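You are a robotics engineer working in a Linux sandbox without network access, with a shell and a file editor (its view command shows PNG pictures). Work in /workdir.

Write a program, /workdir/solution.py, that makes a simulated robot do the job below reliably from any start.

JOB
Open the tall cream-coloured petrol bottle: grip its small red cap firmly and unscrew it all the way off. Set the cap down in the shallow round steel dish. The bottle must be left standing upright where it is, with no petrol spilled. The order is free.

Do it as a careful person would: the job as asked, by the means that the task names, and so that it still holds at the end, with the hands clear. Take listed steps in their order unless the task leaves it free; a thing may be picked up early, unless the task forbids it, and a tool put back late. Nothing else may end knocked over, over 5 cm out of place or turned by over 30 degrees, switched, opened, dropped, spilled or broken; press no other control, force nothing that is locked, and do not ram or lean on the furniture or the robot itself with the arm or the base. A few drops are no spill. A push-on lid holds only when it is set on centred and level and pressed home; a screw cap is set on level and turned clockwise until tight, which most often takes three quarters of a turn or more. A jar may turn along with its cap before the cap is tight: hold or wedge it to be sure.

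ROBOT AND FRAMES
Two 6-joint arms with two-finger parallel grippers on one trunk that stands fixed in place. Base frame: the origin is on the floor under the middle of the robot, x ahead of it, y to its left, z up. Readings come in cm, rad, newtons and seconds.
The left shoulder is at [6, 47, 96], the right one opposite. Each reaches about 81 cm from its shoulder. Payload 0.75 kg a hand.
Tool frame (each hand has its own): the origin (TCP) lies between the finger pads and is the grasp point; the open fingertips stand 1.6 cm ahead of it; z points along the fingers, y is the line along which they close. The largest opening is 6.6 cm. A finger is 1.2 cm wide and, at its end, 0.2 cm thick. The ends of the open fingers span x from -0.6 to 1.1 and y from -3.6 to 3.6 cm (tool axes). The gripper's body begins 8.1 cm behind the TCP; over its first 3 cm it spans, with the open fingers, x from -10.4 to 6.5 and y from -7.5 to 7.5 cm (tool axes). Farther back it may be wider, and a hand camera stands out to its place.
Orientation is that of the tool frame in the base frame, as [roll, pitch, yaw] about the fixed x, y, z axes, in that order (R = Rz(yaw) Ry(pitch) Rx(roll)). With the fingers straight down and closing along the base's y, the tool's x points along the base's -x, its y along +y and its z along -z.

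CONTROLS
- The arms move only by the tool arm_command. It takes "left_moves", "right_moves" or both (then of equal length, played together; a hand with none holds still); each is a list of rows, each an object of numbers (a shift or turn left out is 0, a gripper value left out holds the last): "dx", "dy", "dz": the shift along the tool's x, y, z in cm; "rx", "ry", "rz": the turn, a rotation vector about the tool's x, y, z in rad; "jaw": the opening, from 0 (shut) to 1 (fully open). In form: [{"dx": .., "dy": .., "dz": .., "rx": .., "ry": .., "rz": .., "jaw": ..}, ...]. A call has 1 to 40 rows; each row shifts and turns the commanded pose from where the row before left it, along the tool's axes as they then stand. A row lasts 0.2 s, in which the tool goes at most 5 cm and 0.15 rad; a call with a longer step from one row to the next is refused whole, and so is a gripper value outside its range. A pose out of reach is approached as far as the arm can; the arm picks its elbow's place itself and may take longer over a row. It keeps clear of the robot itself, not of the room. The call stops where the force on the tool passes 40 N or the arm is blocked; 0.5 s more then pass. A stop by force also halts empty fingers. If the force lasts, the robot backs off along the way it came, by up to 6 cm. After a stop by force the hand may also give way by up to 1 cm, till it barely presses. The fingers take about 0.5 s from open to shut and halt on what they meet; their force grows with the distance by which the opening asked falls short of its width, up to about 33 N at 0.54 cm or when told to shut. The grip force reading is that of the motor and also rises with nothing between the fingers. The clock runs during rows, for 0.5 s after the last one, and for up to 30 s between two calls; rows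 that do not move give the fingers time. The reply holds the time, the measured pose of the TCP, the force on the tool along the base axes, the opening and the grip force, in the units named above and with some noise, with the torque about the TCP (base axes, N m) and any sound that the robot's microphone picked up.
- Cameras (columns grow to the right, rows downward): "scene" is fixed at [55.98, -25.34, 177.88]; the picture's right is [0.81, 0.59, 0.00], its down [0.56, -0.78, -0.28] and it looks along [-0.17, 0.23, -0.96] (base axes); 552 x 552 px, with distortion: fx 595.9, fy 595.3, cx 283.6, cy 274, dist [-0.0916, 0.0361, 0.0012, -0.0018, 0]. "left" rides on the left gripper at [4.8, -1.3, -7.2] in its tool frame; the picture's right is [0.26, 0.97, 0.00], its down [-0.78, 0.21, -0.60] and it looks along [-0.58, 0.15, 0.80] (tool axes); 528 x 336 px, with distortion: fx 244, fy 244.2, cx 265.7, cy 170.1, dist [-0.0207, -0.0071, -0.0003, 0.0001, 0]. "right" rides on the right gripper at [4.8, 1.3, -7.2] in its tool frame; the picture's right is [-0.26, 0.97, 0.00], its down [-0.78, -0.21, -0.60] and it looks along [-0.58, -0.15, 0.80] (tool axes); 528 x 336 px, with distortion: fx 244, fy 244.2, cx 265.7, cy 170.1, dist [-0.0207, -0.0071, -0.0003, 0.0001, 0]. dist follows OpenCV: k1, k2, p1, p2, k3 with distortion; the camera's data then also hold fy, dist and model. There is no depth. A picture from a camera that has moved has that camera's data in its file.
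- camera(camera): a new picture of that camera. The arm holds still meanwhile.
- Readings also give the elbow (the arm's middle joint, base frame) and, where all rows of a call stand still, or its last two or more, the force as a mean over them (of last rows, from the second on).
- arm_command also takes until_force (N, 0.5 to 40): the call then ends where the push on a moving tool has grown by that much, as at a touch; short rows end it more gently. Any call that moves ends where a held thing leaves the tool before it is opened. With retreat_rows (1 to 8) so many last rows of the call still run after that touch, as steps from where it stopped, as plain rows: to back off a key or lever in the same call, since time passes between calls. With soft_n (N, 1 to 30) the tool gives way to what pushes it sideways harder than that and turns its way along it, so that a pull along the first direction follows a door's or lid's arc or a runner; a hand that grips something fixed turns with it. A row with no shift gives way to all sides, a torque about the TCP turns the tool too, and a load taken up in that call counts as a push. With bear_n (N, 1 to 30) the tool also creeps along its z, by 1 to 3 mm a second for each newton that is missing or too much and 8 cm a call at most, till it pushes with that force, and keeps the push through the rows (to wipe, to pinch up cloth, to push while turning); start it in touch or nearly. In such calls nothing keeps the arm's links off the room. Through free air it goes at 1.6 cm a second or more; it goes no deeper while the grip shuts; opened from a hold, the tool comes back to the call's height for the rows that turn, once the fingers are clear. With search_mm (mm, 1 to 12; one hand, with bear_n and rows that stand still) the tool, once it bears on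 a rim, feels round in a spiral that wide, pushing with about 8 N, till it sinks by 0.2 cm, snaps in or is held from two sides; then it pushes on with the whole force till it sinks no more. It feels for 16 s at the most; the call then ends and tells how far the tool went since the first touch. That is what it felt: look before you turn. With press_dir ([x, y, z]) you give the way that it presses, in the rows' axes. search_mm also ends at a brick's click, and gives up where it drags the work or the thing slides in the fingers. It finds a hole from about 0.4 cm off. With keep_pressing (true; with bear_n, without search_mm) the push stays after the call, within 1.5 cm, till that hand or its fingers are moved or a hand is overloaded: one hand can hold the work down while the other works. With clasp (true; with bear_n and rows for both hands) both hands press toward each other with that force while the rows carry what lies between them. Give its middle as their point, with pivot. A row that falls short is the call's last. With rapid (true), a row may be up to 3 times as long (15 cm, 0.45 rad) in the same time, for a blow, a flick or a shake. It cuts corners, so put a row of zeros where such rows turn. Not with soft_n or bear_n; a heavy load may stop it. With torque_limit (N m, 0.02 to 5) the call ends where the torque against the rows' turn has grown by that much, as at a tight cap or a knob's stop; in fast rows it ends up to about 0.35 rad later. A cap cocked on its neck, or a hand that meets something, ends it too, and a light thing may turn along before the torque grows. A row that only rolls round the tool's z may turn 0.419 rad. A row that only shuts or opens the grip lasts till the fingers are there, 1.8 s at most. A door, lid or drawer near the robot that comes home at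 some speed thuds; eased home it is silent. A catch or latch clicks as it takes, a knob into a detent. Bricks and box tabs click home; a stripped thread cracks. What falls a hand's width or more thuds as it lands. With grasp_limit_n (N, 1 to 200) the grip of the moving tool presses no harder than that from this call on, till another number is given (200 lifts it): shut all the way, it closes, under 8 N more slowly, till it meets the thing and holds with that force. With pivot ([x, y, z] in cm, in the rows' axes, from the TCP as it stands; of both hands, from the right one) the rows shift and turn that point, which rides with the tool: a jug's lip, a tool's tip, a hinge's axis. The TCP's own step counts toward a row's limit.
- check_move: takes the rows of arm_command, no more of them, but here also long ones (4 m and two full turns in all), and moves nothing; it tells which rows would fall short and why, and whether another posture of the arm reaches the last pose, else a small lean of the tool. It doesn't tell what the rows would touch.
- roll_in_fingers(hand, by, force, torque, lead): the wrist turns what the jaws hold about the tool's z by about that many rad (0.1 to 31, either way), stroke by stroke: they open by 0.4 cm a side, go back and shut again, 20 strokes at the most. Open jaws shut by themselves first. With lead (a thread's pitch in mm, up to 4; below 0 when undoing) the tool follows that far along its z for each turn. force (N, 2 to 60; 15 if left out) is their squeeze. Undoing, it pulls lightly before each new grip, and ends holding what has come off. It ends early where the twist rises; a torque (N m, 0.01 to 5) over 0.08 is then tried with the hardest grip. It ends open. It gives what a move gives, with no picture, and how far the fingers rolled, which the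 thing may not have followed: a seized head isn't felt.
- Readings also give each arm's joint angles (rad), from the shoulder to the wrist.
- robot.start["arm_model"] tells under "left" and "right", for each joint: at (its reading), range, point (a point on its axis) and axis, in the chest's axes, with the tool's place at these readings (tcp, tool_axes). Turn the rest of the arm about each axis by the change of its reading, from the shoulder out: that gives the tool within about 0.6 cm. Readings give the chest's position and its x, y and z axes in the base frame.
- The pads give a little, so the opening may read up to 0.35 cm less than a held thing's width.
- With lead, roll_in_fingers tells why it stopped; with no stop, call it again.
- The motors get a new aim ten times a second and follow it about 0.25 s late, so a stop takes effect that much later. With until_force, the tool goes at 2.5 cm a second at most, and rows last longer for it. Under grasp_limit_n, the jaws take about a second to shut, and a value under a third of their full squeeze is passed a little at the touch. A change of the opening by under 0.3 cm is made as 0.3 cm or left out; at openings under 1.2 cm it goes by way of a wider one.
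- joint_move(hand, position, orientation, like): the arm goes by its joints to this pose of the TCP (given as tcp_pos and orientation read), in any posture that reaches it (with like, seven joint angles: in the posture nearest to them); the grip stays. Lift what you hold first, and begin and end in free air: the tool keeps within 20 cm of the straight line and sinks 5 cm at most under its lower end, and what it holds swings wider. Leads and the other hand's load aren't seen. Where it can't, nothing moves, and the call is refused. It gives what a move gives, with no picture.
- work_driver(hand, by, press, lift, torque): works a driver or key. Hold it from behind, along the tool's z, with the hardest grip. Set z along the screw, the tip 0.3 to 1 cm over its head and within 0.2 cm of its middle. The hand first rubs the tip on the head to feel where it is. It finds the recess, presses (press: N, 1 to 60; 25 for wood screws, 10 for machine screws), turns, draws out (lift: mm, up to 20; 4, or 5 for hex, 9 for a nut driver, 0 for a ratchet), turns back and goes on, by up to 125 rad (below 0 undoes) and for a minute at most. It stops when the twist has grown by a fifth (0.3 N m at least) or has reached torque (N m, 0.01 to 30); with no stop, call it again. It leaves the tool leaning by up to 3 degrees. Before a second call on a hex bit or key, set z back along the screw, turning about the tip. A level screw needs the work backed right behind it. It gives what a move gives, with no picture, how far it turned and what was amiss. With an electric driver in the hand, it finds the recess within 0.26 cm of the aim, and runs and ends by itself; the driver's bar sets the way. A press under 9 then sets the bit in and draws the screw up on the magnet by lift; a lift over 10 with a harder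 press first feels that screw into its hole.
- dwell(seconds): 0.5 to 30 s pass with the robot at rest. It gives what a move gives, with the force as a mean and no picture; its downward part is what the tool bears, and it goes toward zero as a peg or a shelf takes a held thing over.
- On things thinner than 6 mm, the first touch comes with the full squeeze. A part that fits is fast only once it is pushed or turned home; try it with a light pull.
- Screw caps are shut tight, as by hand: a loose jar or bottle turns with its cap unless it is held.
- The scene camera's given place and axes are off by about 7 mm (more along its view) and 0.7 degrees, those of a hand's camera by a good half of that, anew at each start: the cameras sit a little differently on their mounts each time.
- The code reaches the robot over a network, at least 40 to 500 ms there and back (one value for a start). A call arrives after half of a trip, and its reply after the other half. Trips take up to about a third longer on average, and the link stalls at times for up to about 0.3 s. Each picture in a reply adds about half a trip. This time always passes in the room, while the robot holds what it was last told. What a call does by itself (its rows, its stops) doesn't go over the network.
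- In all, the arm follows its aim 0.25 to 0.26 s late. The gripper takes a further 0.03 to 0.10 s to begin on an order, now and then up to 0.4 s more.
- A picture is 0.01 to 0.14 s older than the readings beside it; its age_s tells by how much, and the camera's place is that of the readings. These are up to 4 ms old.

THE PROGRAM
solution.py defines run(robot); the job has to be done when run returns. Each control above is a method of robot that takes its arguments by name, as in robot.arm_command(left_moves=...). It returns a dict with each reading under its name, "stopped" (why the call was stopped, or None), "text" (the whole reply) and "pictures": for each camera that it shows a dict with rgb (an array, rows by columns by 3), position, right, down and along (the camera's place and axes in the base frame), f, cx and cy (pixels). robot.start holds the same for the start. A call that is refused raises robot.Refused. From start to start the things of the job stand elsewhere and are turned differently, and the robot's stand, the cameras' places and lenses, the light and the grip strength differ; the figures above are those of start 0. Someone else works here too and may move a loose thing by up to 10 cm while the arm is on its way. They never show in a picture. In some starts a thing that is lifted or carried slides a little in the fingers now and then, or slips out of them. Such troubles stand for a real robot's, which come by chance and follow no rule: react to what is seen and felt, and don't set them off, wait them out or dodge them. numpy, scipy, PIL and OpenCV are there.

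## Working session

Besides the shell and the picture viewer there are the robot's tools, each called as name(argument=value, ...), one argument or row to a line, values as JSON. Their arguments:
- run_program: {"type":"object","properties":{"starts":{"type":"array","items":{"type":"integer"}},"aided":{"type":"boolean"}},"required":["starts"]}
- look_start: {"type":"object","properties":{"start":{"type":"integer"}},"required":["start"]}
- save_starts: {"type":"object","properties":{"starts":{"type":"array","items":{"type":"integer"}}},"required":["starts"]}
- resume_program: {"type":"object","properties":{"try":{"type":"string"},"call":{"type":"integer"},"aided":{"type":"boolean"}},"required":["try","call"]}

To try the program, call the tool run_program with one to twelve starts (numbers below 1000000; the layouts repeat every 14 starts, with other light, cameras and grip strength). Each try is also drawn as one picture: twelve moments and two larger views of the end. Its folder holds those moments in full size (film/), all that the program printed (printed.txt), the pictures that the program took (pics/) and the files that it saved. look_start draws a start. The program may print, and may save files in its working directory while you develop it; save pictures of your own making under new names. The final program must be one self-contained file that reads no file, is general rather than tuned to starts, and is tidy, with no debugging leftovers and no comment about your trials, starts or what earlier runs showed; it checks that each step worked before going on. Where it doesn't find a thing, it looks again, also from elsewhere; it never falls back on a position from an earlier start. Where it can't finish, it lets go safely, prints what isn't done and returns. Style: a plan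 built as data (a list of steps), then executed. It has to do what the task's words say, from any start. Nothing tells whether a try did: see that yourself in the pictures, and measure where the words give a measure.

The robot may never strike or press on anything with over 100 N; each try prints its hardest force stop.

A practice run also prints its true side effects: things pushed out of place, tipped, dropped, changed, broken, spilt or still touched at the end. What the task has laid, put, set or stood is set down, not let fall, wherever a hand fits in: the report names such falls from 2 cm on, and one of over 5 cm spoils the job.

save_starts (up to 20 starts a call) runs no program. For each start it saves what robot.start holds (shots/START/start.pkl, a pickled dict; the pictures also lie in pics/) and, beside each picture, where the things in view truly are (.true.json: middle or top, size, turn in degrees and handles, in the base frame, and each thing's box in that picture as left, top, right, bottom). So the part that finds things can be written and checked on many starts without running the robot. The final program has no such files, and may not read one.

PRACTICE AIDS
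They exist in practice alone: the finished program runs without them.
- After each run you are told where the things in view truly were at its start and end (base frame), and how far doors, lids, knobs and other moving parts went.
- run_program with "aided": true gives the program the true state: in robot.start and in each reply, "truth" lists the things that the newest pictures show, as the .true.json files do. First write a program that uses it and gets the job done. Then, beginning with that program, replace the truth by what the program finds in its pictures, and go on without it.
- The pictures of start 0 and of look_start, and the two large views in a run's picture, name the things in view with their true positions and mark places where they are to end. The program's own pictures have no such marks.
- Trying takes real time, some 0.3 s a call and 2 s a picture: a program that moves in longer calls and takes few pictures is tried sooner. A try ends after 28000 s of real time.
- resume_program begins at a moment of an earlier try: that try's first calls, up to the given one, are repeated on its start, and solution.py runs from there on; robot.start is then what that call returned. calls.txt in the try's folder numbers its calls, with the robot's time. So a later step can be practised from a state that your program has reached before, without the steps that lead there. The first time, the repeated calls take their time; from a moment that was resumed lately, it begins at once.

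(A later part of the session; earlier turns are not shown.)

```bash
cd /workdir/dev && cat main.py | sed -n 421,1100p
```

```text
    lip = top.plane(view.light, CAP_Z + 0.5)
    darker = top.ring_mean(top.plane(view.light, CAP_Z - 8), 2.5, 3.7) - top.ring_mean(lip, 0, 0.9)
    mouth = ramp(darker, 0.1, 0.5) * top.circle(lip, MOUTH_R, 0.3).clip(0) * (1 - top.ring_mean(top.tinted(CAP_Z + 0.5), 0, 0.9))
    collar = ramp(top.ring_mean(top.tinted(CAP_Z - COLLAR_DROP), 1.4, 2.1), 0.02, 0.15)
    return top.best(mouth * collar * top.cream_shoulder(), CAP_Z)


def find_dish(view, area=BENCH_AREA, rises=(0,)):
    """The most likely place of the dish's floor, by the circles of floor and rim."""
    top, found = Overhead(view, area), []
    for rise in rises:
        floor = top.plane(view.light, BENCH_Z + DISH_FLOOR_H + rise)
        rim = top.plane(view.light, BENCH_Z + DISH_RIM_H + rise)
        seen = (top.ring_mean(np.isfinite(floor), DISH_FLOOR_R - 0.3, DISH_FLOOR_R + 0.3)
                + top.ring_mean(np.isfinite(rim), DISH_RIM_R - 0.3, DISH_RIM_R + 0.3))
        circles = (top.circle(floor, DISH_FLOOR_R, 0.15) + top.circle(rim, DISH_RIM_R, 0.15)) / np.sqrt(2 * np.maximum(seen, 1))
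        bright = top.ring_mean(ramp(floor, 3.9, 4.4) - 1, 0, DISH_FLOOR_R) * 0.5 + 1
        found.append(top.best(circles * bright, BENCH_Z + DISH_FLOOR_H))
    return max(found, key=lambda entry: entry.score)


def find_loose_cap(view, bottle):
    """The most likely place of a cap that lies on the bench or in the dish, leaving out what the bottle covers."""
    top = Overhead(view, BENCH_AREA)
    z = BENCH_Z + 1.8
    score = top.red_disc(z)
    for height in np.arange(BENCH_Z + 4, min(CAP_Z + 1, view.pos[2] - 1)):
        on_axis = np.array([bottle[0], bottle[1], height])
        behind = view.pos + (on_axis - view.pos) * (view.pos[2] - z) / (view.pos[2] - height)
        score[np.hypot(top.x - behind[0], top.y - behind[1]) < 3.5] = 0
    return top.best(score, z)


# ---------------------------------------------------------------- arms

class Arm:
    """One arm: its kinematics, its moves and its camera."""

    STRAIGHT_HAND = np.array([[0, 0, 1], [0, 1, 0], [-1, 0, 0]], float)

    def __init__(self, robot, side):
        self.robot, self.side = robot, side
        model = robot.start["arm_model"][side]
        shoulder, elbow, wrist = (np.array(model["point"][i]) for i in (1, 3, 5))
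        self.shoulder = shoulder + robot.start["chest position"]
        self.upper, self.fore, self.hand = norm(elbow - shoulder), norm(wrist - elbow), norm(model["tcp"] - wrist)
        self.lowest_lift = np.arcsin((elbow - shoulder)[2] / self.upper) + model["at"][1] - model["range"][1][1]
        self.rest = Pose(self.shoulder + [24, 0, 20], hand_axes(0, np.pi / 2))
        self.read(robot.start)
        self.aim = self.pose
        self.first_view = (View(robot.start["pictures"][side]), self.pose)
        self.camera_offset = None
        self.carrying = False

    def read(self, reply):
        self.pose = Pose(np.array(reply[self.side + "_tcp_pos"], float),
                         Rotation.from_euler("xyz", reply[self.side + "_orientation"]).as_matrix())
        self.pinch = self.pose.p + self.pose.R @ PINCH
        self.gap = reply[self.side + "_finger_gap"]

    # Kinematics

    def heading_to(self, point):
        return bearing(point - self.shoulder)

    def joints(self, pose):
        """Swing, lift of the upper arm and of the forearm, and the wrist's roll, bend and roll."""
        wrist = pose.p - self.hand * pose.R[:, 2] - self.shoulder
        reach, a, b = norm(wrist), self.upper, self.fore
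        rise = np.arcsin(wrist[2] / reach)
        upper = rise + np.arccos(np.clip((a * a + reach * reach - b * b) / (2 * a * reach), -1, 1))
        fore = rise - np.arccos(np.clip((b * b + reach * reach - a * a) / (2 * b * reach), -1, 1))
        M = (turn(UP * bearing(wrist)) @ turn([0, -fore, 0])).T @ pose.R @ self.STRAIGHT_HAND.T
        return np.array([bearing(wrist), upper, fore,
                         np.arctan2(M[1, 0], -M[2, 0]), np.arccos(np.clip(M[0, 0], -1, 1)), np.arctan2(M[0, 1], M[0, 2])])

    def pose_at(self, joints):
        swing, upper, fore, roll, bend, twist = joints
        wrist = (self.shoulder + level(swing) * (self.upper * np.cos(upper) + self.fore * np.cos(fore))
                 + UP * (self.upper * np.sin(upper) + self.fore * np.sin(fore)))
        R = (Rotation.from_euler("ZY", [swing, -fore]) * Rotation.from_euler("XYX", [roll, bend, twist])).as_matrix()
        return Pose(wrist + self.hand * R[:, 0], R @ self.STRAIGHT_HAND)

    def reaches(self, pose, elbow=25 * DEG):
        """Whether the pose lies clear of the joints' limits, the stretched elbow and the straight wrist."""
        _, upper, fore, roll, bend, twist = self.joints(pose)
        return (elbow < upper - fore < 2.7 and upper > self.lowest_lift + 0.03
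                and 0.2 < bend < 2.1 and max(abs(roll), abs(twist)) < 2.7)

    def body(self, pose):
        """Points on the hand and on the underside of the forearm."""
        swing, _, fore = self.joints(pose)[:3]
        along = level(swing) * np.cos(fore) + UP * np.sin(fore)
        axis = pose.p - self.hand * pose.R[:, 2] - np.outer(np.linspace(0, self.fore, 10), along)
        sides = FOREARM_R * (np.outer([-1, 0, 1], level(swing + np.pi / 2)) - UP)
        return np.concatenate([pose.p + HAND_POINTS @ pose.R.T, (axis[:, None] + sides).reshape(-1, 3)])

    def sweep(self, start, goal):
        """The poses on the way by the joints."""
        a, b = self.joints(start), self.joints(goal)
        count = int(abs(b - a).max() / 0.08) + 1
        return [self.pose_at(a + t * (b - a)) for t in np.arange(1, count) / count] + [goal]

    def viewpoint(self, target, heading, pitch, place):
        """A pose, as steep as the arm reaches up to this pitch, that has the target at this place in the tool frame."""
        for dip in np.arange(pitch, 0, -5 * DEG):
            R = hand_axes(heading, dip)
            if self.reaches(Pose(target - R @ place, R)):
                return Pose(target - R @ place, R)
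        raise Trouble(f"the {self.side} hand cannot get a view of the place")

    # Moves

    def follow(self, poses, gap=None):
        """Command these poses, about one a row. Returns why the arm stopped, or None."""
        poses = [pose for a, b in zip([self.aim] + poses, poses) for pose in between(a, b, 3.5, 0.13)]
        stopped = None
        while poses and not stopped:
            rows = []
            for pose in poses[:40]:
                change = np.concatenate([self.aim.R.T @ (pose.p - self.aim.p), turn_of(self.aim.R.T @ pose.R)])
                rows.append(dict(zip(("dx", "dy", "dz", "rx", "ry", "rz"), map(float, change))))
                if gap is not None:
                    rows[-1]["jaw"] = float(gap / FULL_GAP)
                self.aim = pose
            reply = self.robot.arm_command(**{self.side + "_moves": rows})
            self.read(reply)
            stopped, poses = reply["stopped"], poses[40:]
        if stopped:
            self.aim = self.pose
        if self.carrying and not self.holds_cap():
            self.carrying = False
            raise Trouble("the cap slipped out of the fingers")
        return stopped

    def run(self, poses):
        """Go through the poses. At long reach the joints' friction alone can trip the force limit, so carry on after a stop."""
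        for _ in range(3):
            stopped = self.follow(poses + poses[-1:])
            if not stopped:
                return
            off = [norm(pose.p - self.aim.p) + self.hand * norm(turn_of(pose.R @ self.aim.R.T)) for pose in poses]
            nearest = int(np.argmin(off))
            if nearest == len(poses) - 1 and off[-1] < 1.5:
                return
            poses = between(self.aim, poses[nearest], 0.5) + poses[nearest + 1:]
        raise Trouble(f"the {self.side} arm is held up ({stopped})")

    def move(self, goal, step=1.5):
        self.run(between(self.aim, goal, step))

    def settle(self, goal, within=0.15):
        """Move in a line, and make up for the soft joints' lag until the hand reads the goal."""
        self.move(goal, 1.0)
        for _ in range(3):
            miss = goal.p - self.pose.p
            if norm(miss) < within or norm(self.aim.p + miss - goal.p) > 2:
                break
            self.move(shifted(self.aim, miss))

    def close_in(self, grip, see):
        """Bring the cap between the pads. Each correction takes a new run-up, since sticking joints ignore small steps."""
        for _ in range(5):
            goal = pinch_pose(grip.aim, grip.heading, grip.pitch)
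            out, ready = backed(self.aim, RUN_UP), backed(goal, RUN_UP)
            self.run(between(self.aim, out, 1.1) + between(out, ready, 1.1, 5 * DEG, PINCH + [0, 0, RUN_UP])
                     + between(ready, goal, 0.7))
            grip.seen = see(self, grip.seen, 2.5)
            miss = grip.seen - self.pinch
            grip.aim = grip.aim + miss
            if (abs(self.pose.R.T @ miss) < [0.28, 0.3, 0.4]).all():
                return
            if norm(grip.aim - grip.seen) > 4:
                break
        raise Trouble(f"the {self.side} hand does not get to the cap")

    def new_grip(self, seen, heading, pitch):
        return Grip(heading, pitch, seen, seen + self.aim.p - self.pose.p)

    def lower_to_touch(self, expected_z):
        """Go down until the hand no longer follows."""
        self.move(shifted(self.aim, UP * min(-0.6, expected_z + 2.5 - self.pose.p[2])), 0.7)
        free_lag = self.pose.p[2] - self.aim.p[2]
        while self.aim.p[2] + free_lag > expected_z - 4.5:
            if self.follow([shifted(self.aim, -0.35 * UP)] * 2):
                return
            lag = self.pose.p[2] - self.aim.p[2]
            free_lag = min(free_lag, lag)
            if lag > free_lag + 0.65:
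                return
        raise Trouble("nothing was felt under the hand")

    # Fingers and camera

    def set_gap(self, gap):
        for _ in range(3):
            if not self.follow([self.aim] * 3, gap):
                break
        if self.gap < gap - 0.6:
            raise Trouble(f"the {self.side} fingers do not open")

    def holds_cap(self):
        return 1.0 < self.gap < 4.0

    def take_cap(self):
        self.set_gap(0)
        if not self.holds_cap():
            raise Trouble("the fingers missed the cap")

    def raw_look(self):
        return View(self.robot.camera(camera=self.side)["pictures"][self.side])

    def look(self):
        view = self.raw_look()
        view.pos = view.pos - self.pose.R @ self.camera_offset
        view.blank_fingers(self.pose, self.gap)
        return view

    def calibrate(self):
        """Find where the camera really sits, from where it sees the open fingers."""
        offset, score = finger_offset([self.first_view, (self.raw_look(), self.pose)])
        self.camera_offset = offset if score > 0.25 else np.zeros(3)


# ---------------------------------------------------------------- the job

class Job:
    def __init__(self, robot):
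        self.robot = robot
        self.left, self.right = Arm(robot, "left"), Arm(robot, "right")
        self.bottle = self.dish = None          # where they were last seen
        self.lying_at = None                    # where the cap lies; None while it is on the bottle or in a hand
        self.taken_off = self.set_down = False
        self.bottle_stands = False
        self.hold_heading = None
        self.drop = COLLAR_DROP
        self.turned = 0.0
        self.views = []

    @property
    def carrier(self):
        return next((arm for arm in (self.right, self.left) if arm.carrying), None)

    @property
    def cap_is(self):
        if self.carrier:
            return IN_HAND
        if not self.taken_off:
            return ON_BOTTLE
        return IN_DISH if self.set_down and self.lies_in_dish() else LOOSE

    def lies_in_dish(self):
        return self.lying_at is not None and apart(self.lying_at, self.dish) < DISH_FLOOR_R

    # Getting about

    def clearance(self, arm, pose):
        points = arm.body(pose)
        room = [points[:, 2].min() - BENCH_Z]
        if self.bottle is not None:
            room.append(bottle_clearance(points, self.bottle))
        if self.dish is not None:
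            room.append(dish_clearance(points, self.dish) + 1)
        return min(room)

    def travel(self, arm, goal):
        """Go by the joints, over a detour where the direct way passes close to the bottle or the dish."""
        def raised(pose):
            return shifted(pose, UP * max(0, CAP_Z + 9 - pose.p[2]))

        def drawn_in(pose):
            return shifted(pose, 8 * unit((arm.shoulder - pose.p) * [1, 1, 0]) + 4 * UP)

        start, ways = arm.aim, []
        enough = min(5, self.clearance(arm, start), self.clearance(arm, goal)) - 0.3
        for vias in ([], [drawn_in(start)], [drawn_in(goal)], [raised(start)], [raised(goal)], [drawn_in(start), drawn_in(goal)],
                     [raised(drawn_in(start)), raised(drawn_in(goal))], [arm.rest], [drawn_in(start), arm.rest, drawn_in(goal)]):
            if all(arm.reaches(via, 15 * DEG) for via in vias):
                stops = [start] + vias + [goal]
                poses = [pose for a, b in zip(stops, stops[1:]) for pose in arm.sweep(a, b)]
                ways.append((min(enough, *(self.clearance(arm, pose) for pose in poses)), poses))
                if ways[-1][0] >= enough:
                    break
        arm.run(max(ways, key=lambda way: way[0])[1])

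    def draw_back(self):
        """Let go of all but a lifted cap, and bring both hands to rest beside the work."""
        for arm in (self.right, self.left):
            if not arm.carrying and arm.gap < FULL_GAP - 0.1 and arm.pose.p[2] > BENCH_Z + 10:
                arm.set_gap(FULL_GAP)
            if arm.pose.p[2] < CAP_Z + 6:
                arm.move(shifted(arm.aim, 2.5 * UP), 0.5)
                arm.move(shifted(backed(arm.aim, 10), 3 * UP), 1.2)
            if norm(arm.aim.p - arm.rest.p) > 0.1:
                self.travel(arm, arm.rest)
            if arm.camera_offset is None:
                arm.calibrate()

    # Finding things

    def look_from_above(self):
        """Pictures of the bench from both hands."""
        for arm in (self.right, self.left):
            for aside, pitch in ((0.5, 90), (0.5, 70), (0.1, 60), (0.1, 85)):
                place = np.array([34, aside * arm.shoulder[1], CAP_Z + 14])
                self.travel(arm, Pose(place, hand_axes(0, pitch * DEG)))
                yield arm.look()
            self.travel(arm, arm.rest)

    def search(self, find, sure, least):
        """Look in the scene picture and, if that leaves doubt, from the hands as well. Returns a place or None."""
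        found = find(self.views[0])
        if found.score < sure:
            if len(self.views) == 1:
                self.views += self.look_from_above()
            found = max(map(find, self.views), key=lambda entry: entry.score)
        return found.place if found.score > least else None

    def survey(self):
        self.views = [View(self.robot.camera(camera="scene")["pictures"]["scene"])]
        dish = self.search(find_dish, 0.35, 0.22)
        if dish is None:
            raise Trouble("the dish is not found")
        self.dish = dish
        if self.taken_off and not self.carrier and find_open_bottle(self.views[0]).score < 0.2:
            back_on = find_capped_bottle(self.views[0])
            self.taken_off = back_on.score < 0.15 or apart(back_on.place, self.bottle) > 5
        bottle = self.search(find_open_bottle, 0.25, 0.15) if self.taken_off else self.search(find_capped_bottle, 0.3, 0.15)
        self.bottle_stands = bottle is not None
        if self.bottle_stands:
            self.bottle = bottle
        elif not self.taken_off:
            raise Trouble("the bottle is not found")
        if self.taken_off and not self.carrier:
            self.lying_at = self.search(lambda view: find_loose_cap(view, self.bottle), 0.35, 0.12)
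            if self.lying_at is None:
                raise Trouble("the cap is not found")

    def see_cap(self, arm, guess, within):
        for _ in range(2):
            fit = find_cap_near(arm.look(), guess, within, self.drop)
            if fit:
                self.drop = np.clip(fit.drop, COLLAR_DROP, 1.7) if self.turned else COLLAR_DROP
                return fit.centre
        raise Trouble(f"the {arm.side} camera does not see the cap on the bottle")

    # Holding the bottle

    def hold_pose(self, cap, back=0.0, above=0.0):
        return Pose(cap + (above - HOLD_BELOW_CAP) * UP - back * level(self.hold_heading),
                    hand_axes(self.hold_heading, HOLD_PITCH, camera_up=True))

    def face_bottle(self):
        """Bring the left hand before the bottle, as far round from the right hand as it reaches. Returns the cap's place."""
        arm = self.left
        for _ in range(3):
            for self.hold_heading in np.arange(-90, -35, 5) * DEG:
                if all(arm.reaches(self.hold_pose(self.bottle, *stop), 30 * DEG) for stop in (HOLD_APPROACH[0], (0, 0))):
                    break
            else:
                raise Trouble("the bottle is out of the left arm's reach")
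            self.travel(arm, self.hold_pose(self.bottle, *HOLD_APPROACH[0]))
            cap = self.see_cap(arm, self.bottle, 15)
            if apart(cap, self.bottle) < 5:
                return cap
            self.bottle = np.array([cap[0], cap[1], CAP_Z])
        raise Trouble("the bottle is not where it is expected")

    def hold_bottle(self):
        arm = self.left
        cap = self.face_bottle()
        for back, above in HOLD_APPROACH[1:]:
            arm.settle(self.hold_pose(cap, back, above), 0.15 + back / 12)
            cap = self.see_cap(arm, cap, 2 + back / 4)
        arm.settle(self.hold_pose(cap))
        arm.set_gap(0)
        self.check_hold()
        self.bottle = np.array([cap[0], cap[1], CAP_Z])

    def check_hold(self):
        if not 3.2 < self.left.gap < 6.2:
            raise Trouble("the left hand does not have the bottle's shoulder")

    # Unscrewing

    def plan_stroke(self, cap):
        """The pitch and the run of headings that turn the cap farthest in one grip."""
        arm, options = self.right, []
        headings = arm.heading_to(cap) + np.arange(-34, 35, 2) * DEG
        for elbow in (27 * DEG, 20 * DEG, 14 * DEG):
            for pitch in np.arange(35, -1, -5) * DEG:
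                first = None
                for heading in headings:
                    pose = pinch_pose(cap, heading, pitch)
                    fits = (heading > self.hold_heading + 100 * DEG and arm.reaches(pose, elbow)
                            and arm.reaches(shifted(pose, 3.2 * UP), elbow - 9 * DEG))
                    first = (heading if first is None else first) if fits else None
                    if fits and heading - first > 15 * DEG:
                        options.append(Stroke(pitch, first, heading))
            if options:
                return max(options, key=lambda s: s.last - s.first + 0.4 * s.pitch + 0.01 * s.last)
        raise Trouble("the cap is out of the right arm's reach")

    def reach_for_cap(self):
        """Try the open hand at both ends of the stroke. Returns their grips, with the hand at the first."""
        arm = self.right
        pitch, first, last = self.plan_stroke(self.bottle)
        self.travel(arm, backed(pinch_pose(self.bottle, (first + last) / 2, pitch), 11))
        cap = self.see_cap(arm, self.bottle, 7)
        pitch, first, last = self.plan_stroke(cap)
        self.travel(arm, backed(pinch_pose(cap, last, pitch), 5.5))
        end = arm.new_grip(self.see_cap(arm, cap, 3), last, pitch)
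        arm.close_in(end, self.see_cap)
        begin = Grip(first, pitch, end.seen, end.aim)
        arm.close_in(begin, self.see_cap)
        return begin, end

    def unscrew_cap(self):
        arm = self.right
        begin, end = self.reach_for_cap()
        to_end, give_up_at = end.aim - begin.seen, self.turned + 4 * np.pi
        while self.turned < give_up_at:
            arm.take_cap()
            arm.run(between(arm.aim, pinch_pose(begin.seen + to_end, end.heading, end.pitch), 0.5, 3 * DEG, PINCH))
            self.turned += end.heading - begin.heading
            if self.turned > FIRST_PULL_AFTER and self.lift_cap():
                return
            arm.set_gap(FULL_GAP)
            arm.close_in(begin, self.see_cap)
        raise Trouble("the cap does not come off")

    def lift_cap(self):
        """Pull lightly. If the neck comes bare, lift the cap clear and swing it aside; otherwise ease off again."""
        arm = self.right
        seat, seat_z = arm.aim, arm.pinch[2]
        bare_when_seated = self.drop - (CAP_H + COLLAR_H) / 2
        arm.follow(between(seat, shifted(seat, PULL * UP), 0.4))
        if arm.pinch[2] > seat_z + 0.3 and bare_neck(arm.look(), arm.pinch) > bare_when_seated + 0.5:
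            self.taken_off = arm.carrying = True
            for _ in range(4):
                if arm.pinch[2] < seat_z + CLEAR_OF_NECK:
                    arm.move(shifted(arm.aim, (seat_z + CLEAR_OF_NECK + 0.4 - arm.pinch[2]) * UP), 0.5)
            if bare_neck(arm.look(), arm.pinch) > bare_when_seated + 1.5:
                aside = turn(-7 * DEG * UP)
                arm.move(Pose(arm.shoulder + aside @ (arm.aim.p - arm.shoulder), aside @ arm.aim.R), 1.0)
                return True
            self.taken_off = arm.carrying = False
        arm.move(seat, 0.6)
        return False

    # Picking up and setting down

    def plan_reach_down(self, arm, spots, along=None, dish_room=0.3):
        """The best way to reach down to one of these spots, preferring the first and a heading along this one, or None."""
        options = []
        for (rank, spot), aside, pitch in product(enumerate(spots), np.arange(-80, 81, 10) * DEG, np.arange(40, 86, 5) * DEG):
            heading = arm.heading_to(spot) + aside
            low = pinch_pose(spot, heading, pitch)
            poses = (low, shifted(low, 7 * UP), backed(low, 10))
            if all(map(arm.reaches, poses)):
                bottle = min(bottle_clearance(arm.body(pose), self.bottle) for pose in poses)
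                dish = dish_clearance(arm.body(low), self.dish)
                if bottle > 1 and dish > dish_room:
                    worth = min(bottle, 5) + 2 * min(dish, 1.2) - abs(aside) - 3 * abs(pitch - 63 * DEG) - 0.6 * (rank > 0)
                    askew = 0 if along is None else abs(np.sin(heading - along))
                    options.append((worth - 5 * askew, Reach(spot, heading, pitch)))
        return max(options, key=lambda option: option[0])[1] if options else None

    def plan_into_dish(self, arm):
        middle = self.dish + CAP_R * UP
        return self.plan_reach_down(arm, [middle] + [middle + 2 * level(angle) for angle in np.arange(6) * np.pi / 3])

    def plan_to_lying_cap(self, arm, spot, along=None):
        return self.plan_reach_down(arm, [spot], along, -0.4)

    def see_lying_cap(self, arm, guess, within):
        for _ in range(2):
            cap = find_lying_cap(arm.look(), guess, within)
            if cap:
                return cap
        raise Trouble(f"the {arm.side} camera does not see the lying cap")

    def see_place_to_pinch(self, arm, guess, within):
        return self.see_lying_cap(arm, guess, within).centre + 0.65 * UP

    def pick_up_cap(self):
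        self.set_down = self.lies_in_dish()
        arms = [arm for arm in (self.right, self.left) if self.plan_to_lying_cap(arm, self.lying_at)]
        if not arms:
            if self.set_down:
                return
            raise Trouble("the cap lies out of reach")
        arm = next((arm for arm in arms if self.plan_into_dish(arm)), arms[0])
        spot, heading, pitch = self.plan_to_lying_cap(arm, self.lying_at)
        arm.set_gap(RELEASE_GAP)
        self.travel(arm, arm.viewpoint(spot, heading, pitch, [1, 0, 11]))
        cap = self.see_lying_cap(arm, spot, 12)
        on_its_side = abs(cap.axis[2]) < 0.5
        reach = self.plan_to_lying_cap(arm, cap.centre + 0.65 * UP, bearing(cap.axis) if on_its_side else None)
        spot, heading, pitch = reach or Reach(cap.centre, heading, pitch)
        self.travel(arm, backed(pinch_pose(spot, heading, pitch), 6))
        grip = arm.new_grip(self.see_place_to_pinch(arm, spot, 4), heading, pitch)
        arm.close_in(grip, self.see_place_to_pinch)
        arm.take_cap()
        arm.carrying, self.lying_at, self.set_down = True, None, False
        arm.move(shifted(arm.aim, 8 * UP), 1.0)

    def put_down(self, arm, reach):
        spot, heading, pitch = reach
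        self.travel(arm, pinch_pose(spot + 6.5 * UP, heading, pitch))
        arm.lower_to_touch(pinch_pose(spot, heading, pitch).p[2])
        arm.carrying, self.lying_at = False, spot
        arm.set_gap(RELEASE_GAP)
        arm.move(shifted(arm.aim, 7 * UP), 1.0)

    def put_on_bench(self):
        """Set the cap down on a free spot, as near to both arms as may be."""
        spots = [np.array([x, y, BENCH_Z + CAP_R]) for x, y in product((34, 40), range(-40, 41, 4))]
        for spot in sorted(spots, key=lambda spot: spot[0] + abs(spot[1])):
            reach = min(apart(spot, self.bottle), apart(spot, self.dish)) > 14 and self.plan_reach_down(self.carrier, [spot])
            if reach:
                return self.put_down(self.carrier, reach)
        raise Trouble("there is no free spot for the cap")

    def place_cap(self):
        arm = self.carrier
        reach = self.plan_into_dish(arm)
        if reach is None:
            self.put_on_bench()
            raise Trouble(f"the {arm.side} arm does not reach the dish, so the cap waits on the bench")
        self.travel(arm, arm.viewpoint(self.dish, reach.heading, reach.pitch, [4, 0, 15]))
        dish, score = find_dish(arm.look(), around(self.dish, 12), np.arange(-2, 2.5))
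        near = apart(dish, self.dish) < 6
        if score > (0.17 if near else 0.25):
            self.dish = dish
        else:
            raise Trouble(f"the {arm.side} camera does not see the dish")
        self.put_down(arm, self.plan_into_dish(arm) or reach)
        self.set_down = True

    # The end

    def check_result(self):
        self.survey()
        if self.cap_is != IN_DISH:
            raise Trouble(f"the cap is {self.cap_is}")

    def give_up(self):
        for action in ([self.put_on_bench] if self.carrier else []) + [self.draw_back]:
            try:
                action()
            except (Trouble, self.robot.Refused) as trouble:
                print(f"While letting go: {trouble}.")

    def report(self):
        undone = [text for text, done in (("the cap is not unscrewed", self.taken_off),
                                          ("the cap is not in the dish", self.cap_is == IN_DISH),
                                          ("the bottle is not seen standing", self.bottle_stands)) if not done]
        print("Not done: " + "; ".join(undone) + "." if undone else "Done: the bottle stands open and its cap lies in the dish.")


# A step runs if the cap is in one of the places listed with it. After trouble the plan starts over.
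PLAN = [
    Step("clear the view", ANYWHERE, Job.draw_back),
    Step("find the bottle, the cap and the dish", ANYWHERE, Job.survey),
    Step("hold the bottle", [ON_BOTTLE], Job.hold_bottle),
    Step("unscrew the cap and lift it off", [ON_BOTTLE], Job.unscrew_cap),
    Step("pick the cap up", [LOOSE], Job.pick_up_cap),
    Step("set the cap down in the dish", [IN_HAND], Job.place_cap),
    Step("let go and draw the hands back", ANYWHERE, Job.draw_back),
    Step("check the result", ANYWHERE, Job.check_result),
]


def run(robot):
    job = Job(robot)
    for _ in range(ROUNDS):
        try:
            for step in PLAN:
                if job.cap_is in step.when:
                    step.action(job)
            break
        except (Trouble, robot.Refused) as trouble:
            print(f"Could not {step.name}: {trouble}.")
    else:
        job.give_up()
    job.report()
```

```bash
cd /workdir/dev && cat rec.py lg.py; ls /workdir /workdir/runs
```

```text
# ---- development recorder
import pickle as _pk, traceback as _tb, time as _tm
_run = run
_T = []
def _t(*a): _T.append(' '.join(map(str, a)))
class _Rec:
    def __init__(s, robot):
        s._r = robot; s.start = robot.start; s.Refused = robot.Refused; s.log = [('start', {}, robot.start)]; s.n = 0; s.prev = {}; s.stops = 0
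    def __getattr__(s, name):
        def call(**kw):
            kw = _meddle(s, name, kw)
            rep = getattr(s._r, name)(**kw); s.n += 1
            s.log.append((name, kw, {k: v for k, v in rep.items() if k != 'pictures' or name == 'camera'}))
            if name == 'arm_command':
                h = 'left' if 'left_moves' in kw else 'right'
                extra = [l for l in rep['text'].split('\n') if not l.startswith(('left_', 'right_', 'clock', 'chest', 'right joints', 'left joints', 'stopped', 'stops'))]
                _t(f"      #{s.n} t={rep['clock']} {h[0]} n={len(kw[h+'_moves'])} p={rep[h+'_tcp_pos']} F={norm(rep[h+'_force']):.0f} gap={rep[h+'_finger_gap']}", ('STOP ' + rep['stopped'][:150]) if rep['stopped'] else '', *extra)
            elif name == 'camera':
                t = {x['name'][:3]: (x['centre'], x.get('yaw'), x.get('tilt')) for x in rep.get('truth', []) if x['name'] in ('lid', 'petrol bottle', 'screw dish')}
                ch = {k: v for k, v in t.items() if s.prev.get(k) != v}; s.prev.update(t)
                _t(f"      #{s.n} pic {kw['camera']}", ch or '')
            return rep
        return call
def _meddle(s, name, kw):
    return kw
def _fmt(x):
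    if isinstance(x, tuple): return '(' + ', '.join(_fmt(i) for i in x) + ')'
    if isinstance(x, (float, np.floating)): return '%.2f' % x
    return str(x)
def _spy(owner, name, show=lambda a, out: _fmt(out)):
    f = owner[name] if isinstance(owner, dict) else getattr(owner, name)
    def g(*a, **k):
        out = f(*a, **k); _t('   ', name, show(a, out)); return out
    if isinstance(owner, dict): owner[name] = g
    else: setattr(owner, name, g)
for _n in ('find_cap_near', 'bare_neck', 'find_lying_cap', 'find_capped_bottle', 'find_open_bottle', 'find_dish', 'find_loose_cap', 'finger_offset'):
    _spy(globals(), _n)
_spy(Job, 'plan_stroke', lambda a, o: str(np.degrees(o)) + ' dist %.1f' % apart(a[1], a[0].right.shoulder))
_spy(Job, 'plan_reach_down', lambda a, o: a[1].side + ' ' + (str(o.spot) + str(np.degrees(o[1:])) if o else 'None'))
_spy(Job, 'lift_cap', lambda a, o: f'{o} turned {a[0].turned / DEG:.0f}')
_spy(Arm, 'close_in', lambda a, o: f'miss {a[0].pose.R.T @ (a[1].seen - a[0].pinch)} lag {a[1].aim - a[1].seen}')
def _named(step):
    def act(job):
        _t('STEP', step.name, '| cap', job.cap_is)
        try: step.action(job)
        except Exception as e:
            _t('TROUBLE', repr(e)); raise
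    return Step(step.name, step.when, act)
PLAN = [_named(s) for s in PLAN]
def run(robot):
    np.set_printoptions(precision=2, suppress=True, linewidth=200)
    r = _Rec(robot)
    try:
        _run(r)
    except Exception:
        print(_tb.format_exc())
    finally:
        _pk.dump(r.log, open('log.pkl', 'wb')); open('trace.txt', 'w').write('\n'.join(_T) + '\n')
from main import *
import pickle,glob
np.set_printoptions(precision=2,suppress=True,linewidth=200)
def pose_of(r,s): return Pose(np.array(r[s+'_tcp_pos']),Rotation.from_euler('xyz',r[s+'_orientation']).as_matrix())
def load(run):
    log=pickle.load(open(glob.glob(f'/workdir/runs/{run}/log.pkl')[0],'rb'))
    last=log[0][2];out=[]
    for name,kw,r in log:
        if 'left_tcp_pos' in r: last=r
        out.append((name,kw,{**last,**r}))
    return out
def save(ims,cols=3,name='/workdir/m1.png'):
    ims=[np.asarray(i,np.float32) for i in ims]
    H=max(i.shape[0] for i in ims);W=max(i.shape[1] for i in ims)
    ims=[np.pad(i,((0,H-i.shape[0]),(0,W-i.shape[1]),(0,0))) for i in ims]
    while len(ims)%cols: ims.append(ims[0]*0)
    cv2.imwrite(name,np.vstack([np.hstack(ims[i:i+cols]) for i in range(0,len(ims),cols)])[...,::-1].clip(0,255).astype(np.uint8))
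/workdir:
dev
m1.png
m2.png
pics
runs
shots
solution.py
start0

/workdir/runs:
002_start0
003_start0
007_start0
008_start1
008_start10
008_start11
008_start12
008_start2
008_start3
008_start4
008_start5
008_start6
008_start7
008_start8
008_start9
```

```bash
cd /workdir/dev && cat main.py rec.py > ../solution.py && python -c "import sys; sys.path.insert(0,'/workdir'); import solution"
```

```text
(no output)
```

run_program(
  starts=[0,2,5],
  aided=true,
)

```text
start 0: the program ran to its end; ended at 225 s after 105 calls; force stops 0; side effects: none; picture: runs/009_start0/film.png
truly, at the start (base frame, cm): petrol bottle middle [53.7, 0.6, 90.4], turned 119.0 degrees; lid middle [53.7, 0.6, 102.3], turned 119.0 degrees; screw dish middle [51.8, -16.5, 80.1], turned -106.0 degrees
truly, at the end (base frame, cm): petrol bottle middle [53.6, 0.7, 90.4], turned 119.0 degrees; lid middle [51.3, -17.6, 80.2], turned 47.0 degrees; screw dish middle [51.8, -16.5, 80.1], turned -106.0 degrees
truly, parts that move: toolbox hasp turns from 186 (shut) to 0 (open) degrees: -0 at the start, -0 to -0 on the way, -0 at the end
Done: the bottle stands open and its cap lies in the dish.

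start 2: the program ran to its end; ended at 198 s after 106 calls; force stops 0; side effects: none; picture: runs/009_start2/film.png
truly, at the start (base frame, cm): petrol bottle middle [36.0, 21.6, 90.4], turned 153.0 degrees; lid middle [36.0, 21.6, 102.3], turned 153.0 degrees; screw dish middle [51.2, -1.5, 80.1], turned 12.0 degrees
truly, at the end (base frame, cm): petrol bottle middle [36.0, 21.6, 90.4], turned 154.0 degrees; lid middle [51.4, -1.8, 80.2], turned 57.0 degrees; screw dish middle [51.2, -1.5, 80.1], turned 12.0 degrees
Done: the bottle stands open and its cap lies in the dish.

start 5: the program ran to its end; ended at 165 s after 87 calls; force stops 0; side effects: none; picture: runs/009_start5/film.png
truly, at the start (base frame, cm): petrol bottle middle [46.3, 12.5, 90.4], turned -28.0 degrees; lid middle [46.3, 12.5, 102.3], turned -28.0 degrees; screw dish middle [42.9, -13.4, 80.1], turned 122.0 degrees
truly, at the end (base frame, cm): petrol bottle middle [46.3, 12.6, 90.4], turned -25.0 degrees; lid middle [44.9, -15.0, 80.2], turned -125.0 degrees; screw dish middle [43.1, -13.7, 80.1], turned 121.0 degrees
Done: the bottle stands open and its cap lies in the dish.
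```

```bash
cd /workdir/runs && cat 009_start5/trace.txt | cut -c1-260
```

```text
STEP clear the view | cap on the bottle
      #1 t=3.6 r n=15 p=[30.25, -47.12, 115.69] F=15 gap=6.61 
      #2 pic right {'pet': ([46.3, 12.5, 90.4], -28.0, 0), 'lid': ([46.3, 12.5, 102.3], -28.0, 0), 'scr': ([42.9, -13.4, 80.1], 122.0, 0)}
    finger_offset ([-0.5   0.07  0.93], 0.85)
      #3 t=7.0 l n=12 p=[30.59, 47.14, 115.66] F=17 gap=6.61 
      #4 pic left 
    finger_offset ([ 0.58 -0.15 -0.36], 0.66)
STEP find the bottle, the cap and the dish | cap on the bottle
      #5 pic scene 
    find_dish ([ 44.  -13.   79.4], 0.78)
    find_capped_bottle ([ 47.25  12.75 102.3 ], 0.34)
STEP hold the bottle | cap on the bottle
      #6 t=12.9 l n=23 p=[47.14, 26.0, 105.76] F=7 gap=6.61 
      #7 pic left 
    find_cap_near ([ 47.28  12.58 102.08], 1.31, [0.05 0.01 0.  ], 5.04, 0.75)
      #8 t=15.3 l n=6 p=[47.21, 22.71, 102.53] F=7 gap=6.61 
      #9 pic left 
    find_cap_near ([ 47.02  12.47 102.01], 1.25, [0.01 0.   0.  ], 5.72, 0.91)
      #10 t=17.6 l n=5 p=[46.81, 19.06, 100.69] F=10 gap=6.61 
      #11 pic left 
    find_cap_near ([ 46.85  12.67 101.98], 1.19, [0.01 0.01 0.  ], 5.95, 0.96)
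      #12 t=19.9 l n=5 p=[46.63, 15.82, 99.82] F=17 gap=6.61 
      #13 t=20.9 l n=2 p=[46.95, 15.68, 99.47] F=18 gap=6.61 
      #14 pic left 
    find_cap_near ([ 46.66  12.6  102.03], 1.20, [-0.    0.01  0.  ], 6.02, 0.96)
      #15 t=23.2 l n=4 p=[46.5, 12.69, 99.41] F=17 gap=6.61 
      #16 t=24.1 l n=2 p=[46.68, 12.57, 99.14] F=17 gap=6.61 
      #17 pic left 
    find_cap_near ([ 46.51  12.61 102.06], 1.20, [-0.    0.01  0.  ], 5.54, 0.91)
      #18 t=26.3 l n=2 p=[46.71, 12.55, 98.57] F=7 gap=6.61 
      #19 t=27.3 l n=2 p=[46.51, 12.61, 97.95] F=6 gap=6.61 
      #20 t=28.6 l n=3 p=[46.6, 12.66, 97.97] F=6 gap=4.9 
STEP unscrew the cap and lift it off | cap on the bottle
    plan_stroke [25.   27.82 83.82] dist 72.1
      #21 t=33.9 r n=23 p=[40.86, 3.94, 107.43] F=17 gap=6.61 
      #22 pic right {'pet': ([46.3, 12.5, 90.4], -27.0, 0), 'lid': ([46.3, 12.5, 102.4], -27.0, 0)}
    find_cap_near ([ 45.5   13.41 102.03], 1.20, [-0.08 -0.08  0.02], 6.20, 0.80)
    plan_stroke [25.   28.85 84.85] dist 72.2
      #23 t=38.5 r n=17 p=[44.78, 8.41, 105.02] F=24 gap=6.61 
      #24 pic right 
    find_cap_near ([ 45.57  13.14 101.32], 1.21, [-0.07 -0.09  0.02], 6.65, 0.86)
      #25 t=42.7 r n=15 p=[45.89, 12.94, 101.66] F=32 gap=6.61 
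      #26 pic right 
    find_cap_near ([ 45.47  13.36 101.42], 1.22, [-0.05 -0.1  -0.01], 5.70, 0.97)
      #27 t=45.9 r n=10 p=[45.53, 13.32, 101.88] F=31 gap=6.61 
      #28 pic right {'lid': ([46.2, 12.5, 102.4], -27.0, 0)}
    find_cap_near ([ 45.48  13.35 101.51], 1.23, [-0.04 -0.1  -0.01], 5.66, 0.99)
    close_in miss [-0.08  0.05 -0.03] lag [-0.1   0.23 -0.12]
      #29 t=51.3 r n=21 p=[44.95, 13.64, 101.88] F=32 gap=6.61 
      #30 pic right 
    find_cap_near ([ 45.45  13.46 102.81], 1.21, [-0.08 -0.03 -0.02], 5.42, 0.92)
      #31 t=55.0 r n=11 p=[45.53, 13.47, 103.31] F=33 gap=6.61 
      #32 pic right {'pet': ([46.2, 12.5, 90.4], -28.0, 0), 'lid': ([46.1, 12.4, 102.4], -28.0, 0)}
    find_cap_near ([ 45.53  13.24 102.87], 1.20, [-0.06 -0.08 -0.01], 5.69, 0.96)
    close_in miss [ 0.04 -0.2  -0.11] lag [ 0.32 -0.08 -0.09]
      #33 t=57.1 r n=3 p=[45.68, 13.36, 103.29] F=21 gap=3.17 
      #34 t=61.7 r n=20 p=[45.41, 13.35, 102.05] F=28 gap=3.15 
      #35 t=63.0 r n=3 p=[45.33, 13.39, 102.01] F=32 gap=6.61 
      #36 t=67.8 r n=21 p=[45.48, 13.15, 103.31] F=32 gap=6.61 
      #37 pic right {'pet': ([46.3, 12.5, 90.4], -26.0, 0), 'lid': ([46.2, 12.4, 102.4], 28.0, 0)}
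    find_cap_near ([ 45.59  13.3  102.89], 1.25, [-0.06 -0.08 -0.01], 5.91, 0.98)
    close_in miss [-0.09  0.08  0.14] lag [ 0.36  0.01 -0.09]
      #38 t=69.9 r n=3 p=[45.45, 13.23, 103.36] F=32 gap=3.2 
      #39 t=74.5 r n=20 p=[45.56, 13.3, 102.09] F=34 gap=3.2 
      #40 t=75.9 r n=3 p=[45.49, 13.45, 101.91] F=31 gap=6.61 
      #41 t=80.6 r n=21 p=[45.57, 13.28, 103.3] F=32 gap=6.61 
      #42 pic right {'lid': ([46.3, 12.5, 102.5], 85.0, 0)}
    find_cap_near ([ 45.67  13.42 102.95], 1.32, [-0.07 -0.07 -0.01], 5.83, 0.99)
    close_in miss [-0.15  0.07  0.09] lag [ 0.38  0.02 -0.05]
      #43 t=82.8 r n=3 p=[45.57, 13.33, 103.34] F=5 gap=3.19 
      #44 t=87.4 r n=20 p=[45.68, 13.41, 102.08] F=34 gap=3.17 
      #45 t=88.7 r n=3 p=[45.58, 13.51, 102.09] F=25 gap=6.57 
      #46 t=93.5 r n=21 p=[45.71, 13.51, 103.54] F=32 gap=6.57 
      #47 pic right {'pet': ([46.3, 12.5, 90.4], -25.0, 0), 'lid': ([46.3, 12.5, 102.5], 142.0, 0)}
    find_cap_near ([ 45.73  13.36 103.01], 1.37, [-0.06 -0.08 -0.01], 5.86, 0.97)
    close_in miss [ 0.1  -0.14 -0.03] lag [ 0.33 -0.07 -0.19]
      #48 t=95.7 r n=3 p=[45.81, 13.46, 103.55] F=15 gap=3.13 
      #49 t=100.2 r n=20 p=[45.58, 13.45, 102.34] F=29 gap=3.11 
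      #50 t=101.8 r n=5 p=[45.64, 13.49, 102.31] F=37 gap=3.11 
      #51 t=103.3 r n=5 p=[45.66, 13.6, 102.31] F=28 gap=3.11 
    lift_cap False turned 224
      #52 t=104.7 r n=3 p=[45.63, 13.56, 102.16] F=8 gap=6.61 
      #53 t=109.5 r n=21 p=[45.63, 13.33, 103.37] F=33 gap=6.61 
      #54 pic right {'lid': ([46.3, 12.5, 102.6], -159.0, 0)}
    find_cap_near ([ 45.71  13.4  103.08], 1.45, [-0.06 -0.08 -0.01], 5.99, 0.98)
    close_in miss [-0.18  0.02  0.02] lag [ 0.41 -0.05 -0.1 ]
      #55 t=111.7 r n=3 p=[45.64, 13.34, 103.41] F=26 gap=3.19 
      #56 t=116.2 r n=20 p=[45.6, 13.35, 102.14] F=33 gap=3.19 
      #57 t=117.8 r n=5 p=[45.58, 13.48, 103.76] F=32 gap=3.19 
      #58 pic right {'pet': ([46.3, 12.6, 90.4], -25.0, 0), 'lid': ([46.3, 12.7, 104.3], -103.0, 1)}
    bare_neck 2.24
      #59 t=119.4 r n=4 p=[45.6, 13.57, 105.38] F=10 gap=3.19 
      #60 pic right {'lid': ([46.2, 12.8, 105.9], -102.0, 1)}
    bare_neck 2.88
      #61 t=122.1 r n=10 p=[52.44, 8.48, 105.51] F=11 gap=3.19 
    lift_cap True turned 280
STEP set the cap down in the dish | cap in the hand
    plan_reach_down right [ 44.  -13.   81.1][41.85 65.  ]
      #62 t=125.9 r n=13 p=[42.1, -14.91, 93.84] F=18 gap=3.11 
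      #63 pic right {'lid': ([42.1, -15.4, 93.9], -143.0, 43)}
    find_dish ([ 45.   -13.25  79.4 ], 0.36)
    plan_reach_down right [ 45.   -13.25  81.1 ][40.9 65. ]
      #64 t=128.1 r n=4 p=[45.0, -13.21, 88.08] F=15 gap=3.11 
      #65 t=130.1 r n=7 p=[45.4, -12.94, 84.68] F=7 gap=3.11 
      #66 t=131.0 r n=2 p=[45.37, -12.93, 84.31] F=7 gap=3.11 
      #67 t=132.0 r n=2 p=[45.36, -12.95, 83.96] F=7 gap=3.11 
      #68 t=133.0 r n=2 p=[45.42, -12.91, 83.62] F=7 gap=3.11 
      #69 t=133.9 r n=2 p=[45.41, -12.93, 83.27] F=8 gap=3.11 
      #70 t=134.9 r n=2 p=[45.39, -12.91, 82.92] F=8 gap=3.11 
      #71 t=135.9 r n=2 p=[45.4, -12.91, 82.58] F=7 gap=3.11 
      #72 t=136.8 r n=2 p=[45.4, -12.91, 82.22] F=7 gap=3.11 
      #73 t=137.8 r n=2 p=[45.4, -12.93, 81.88] F=8 gap=3.11 
      #74 t=138.8 r n=2 p=[45.36, -12.96, 81.34] F=5 gap=3.11 
      #75 t=139.7 r n=2 p=[45.45, -12.88, 81.26] F=8 gap=3.11 
      #76 t=140.7 r n=2 p=[45.5, -12.83, 81.25] F=11 gap=3.11 
      #77 t=141.6 r n=2 p=[45.59, -12.77, 81.24] F=14 gap=3.11 
      #78 t=143.0 r n=3 p=[45.26, -12.34, 81.32] F=16 gap=5.35 
      #79 t=145.4 r n=9 p=[44.8, -13.46, 85.07] F=10 gap=5.42 
STEP let go and draw the hands back | cap in the dish
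      #80 t=147.3 r n=7 p=[44.8, -13.47, 87.43] F=10 gap=5.42 
      #81 t=150.3 r n=12 p=[41.91, -15.88, 99.86] F=9 gap=5.42 
      #82 t=153.5 r n=13 p=[30.28, -47.09, 115.35] F=9 gap=5.42 
      #83 t=154.8 l n=3 p=[46.47, 12.69, 97.88] F=5 gap=6.57 
      #84 t=156.8 l n=7 p=[46.58, 12.6, 98.42] F=18 gap=6.57 
      #85 t=159.3 l n=10 p=[46.54, 22.23, 100.22] F=19 gap=6.57 
      #86 t=164.5 l n=23 p=[30.37, 46.98, 115.22] F=10 gap=6.57 
STEP check the result | cap in the dish
      #87 pic scene {'lid': ([44.9, -15.0, 80.2], -125.0, 0), 'scr': ([43.1, -13.7, 80.1], 121.0, 0)}
    find_dish ([ 44.25 -13.25  79.4 ], 0.78)
    find_open_bottle ([ 47.25  13.   102.3 ], 0.73)
    find_open_bottle ([ 47.25  13.   102.3 ], 0.73)
    find_loose_cap ([ 46.   -14.75  79.8 ], 0.90)
```

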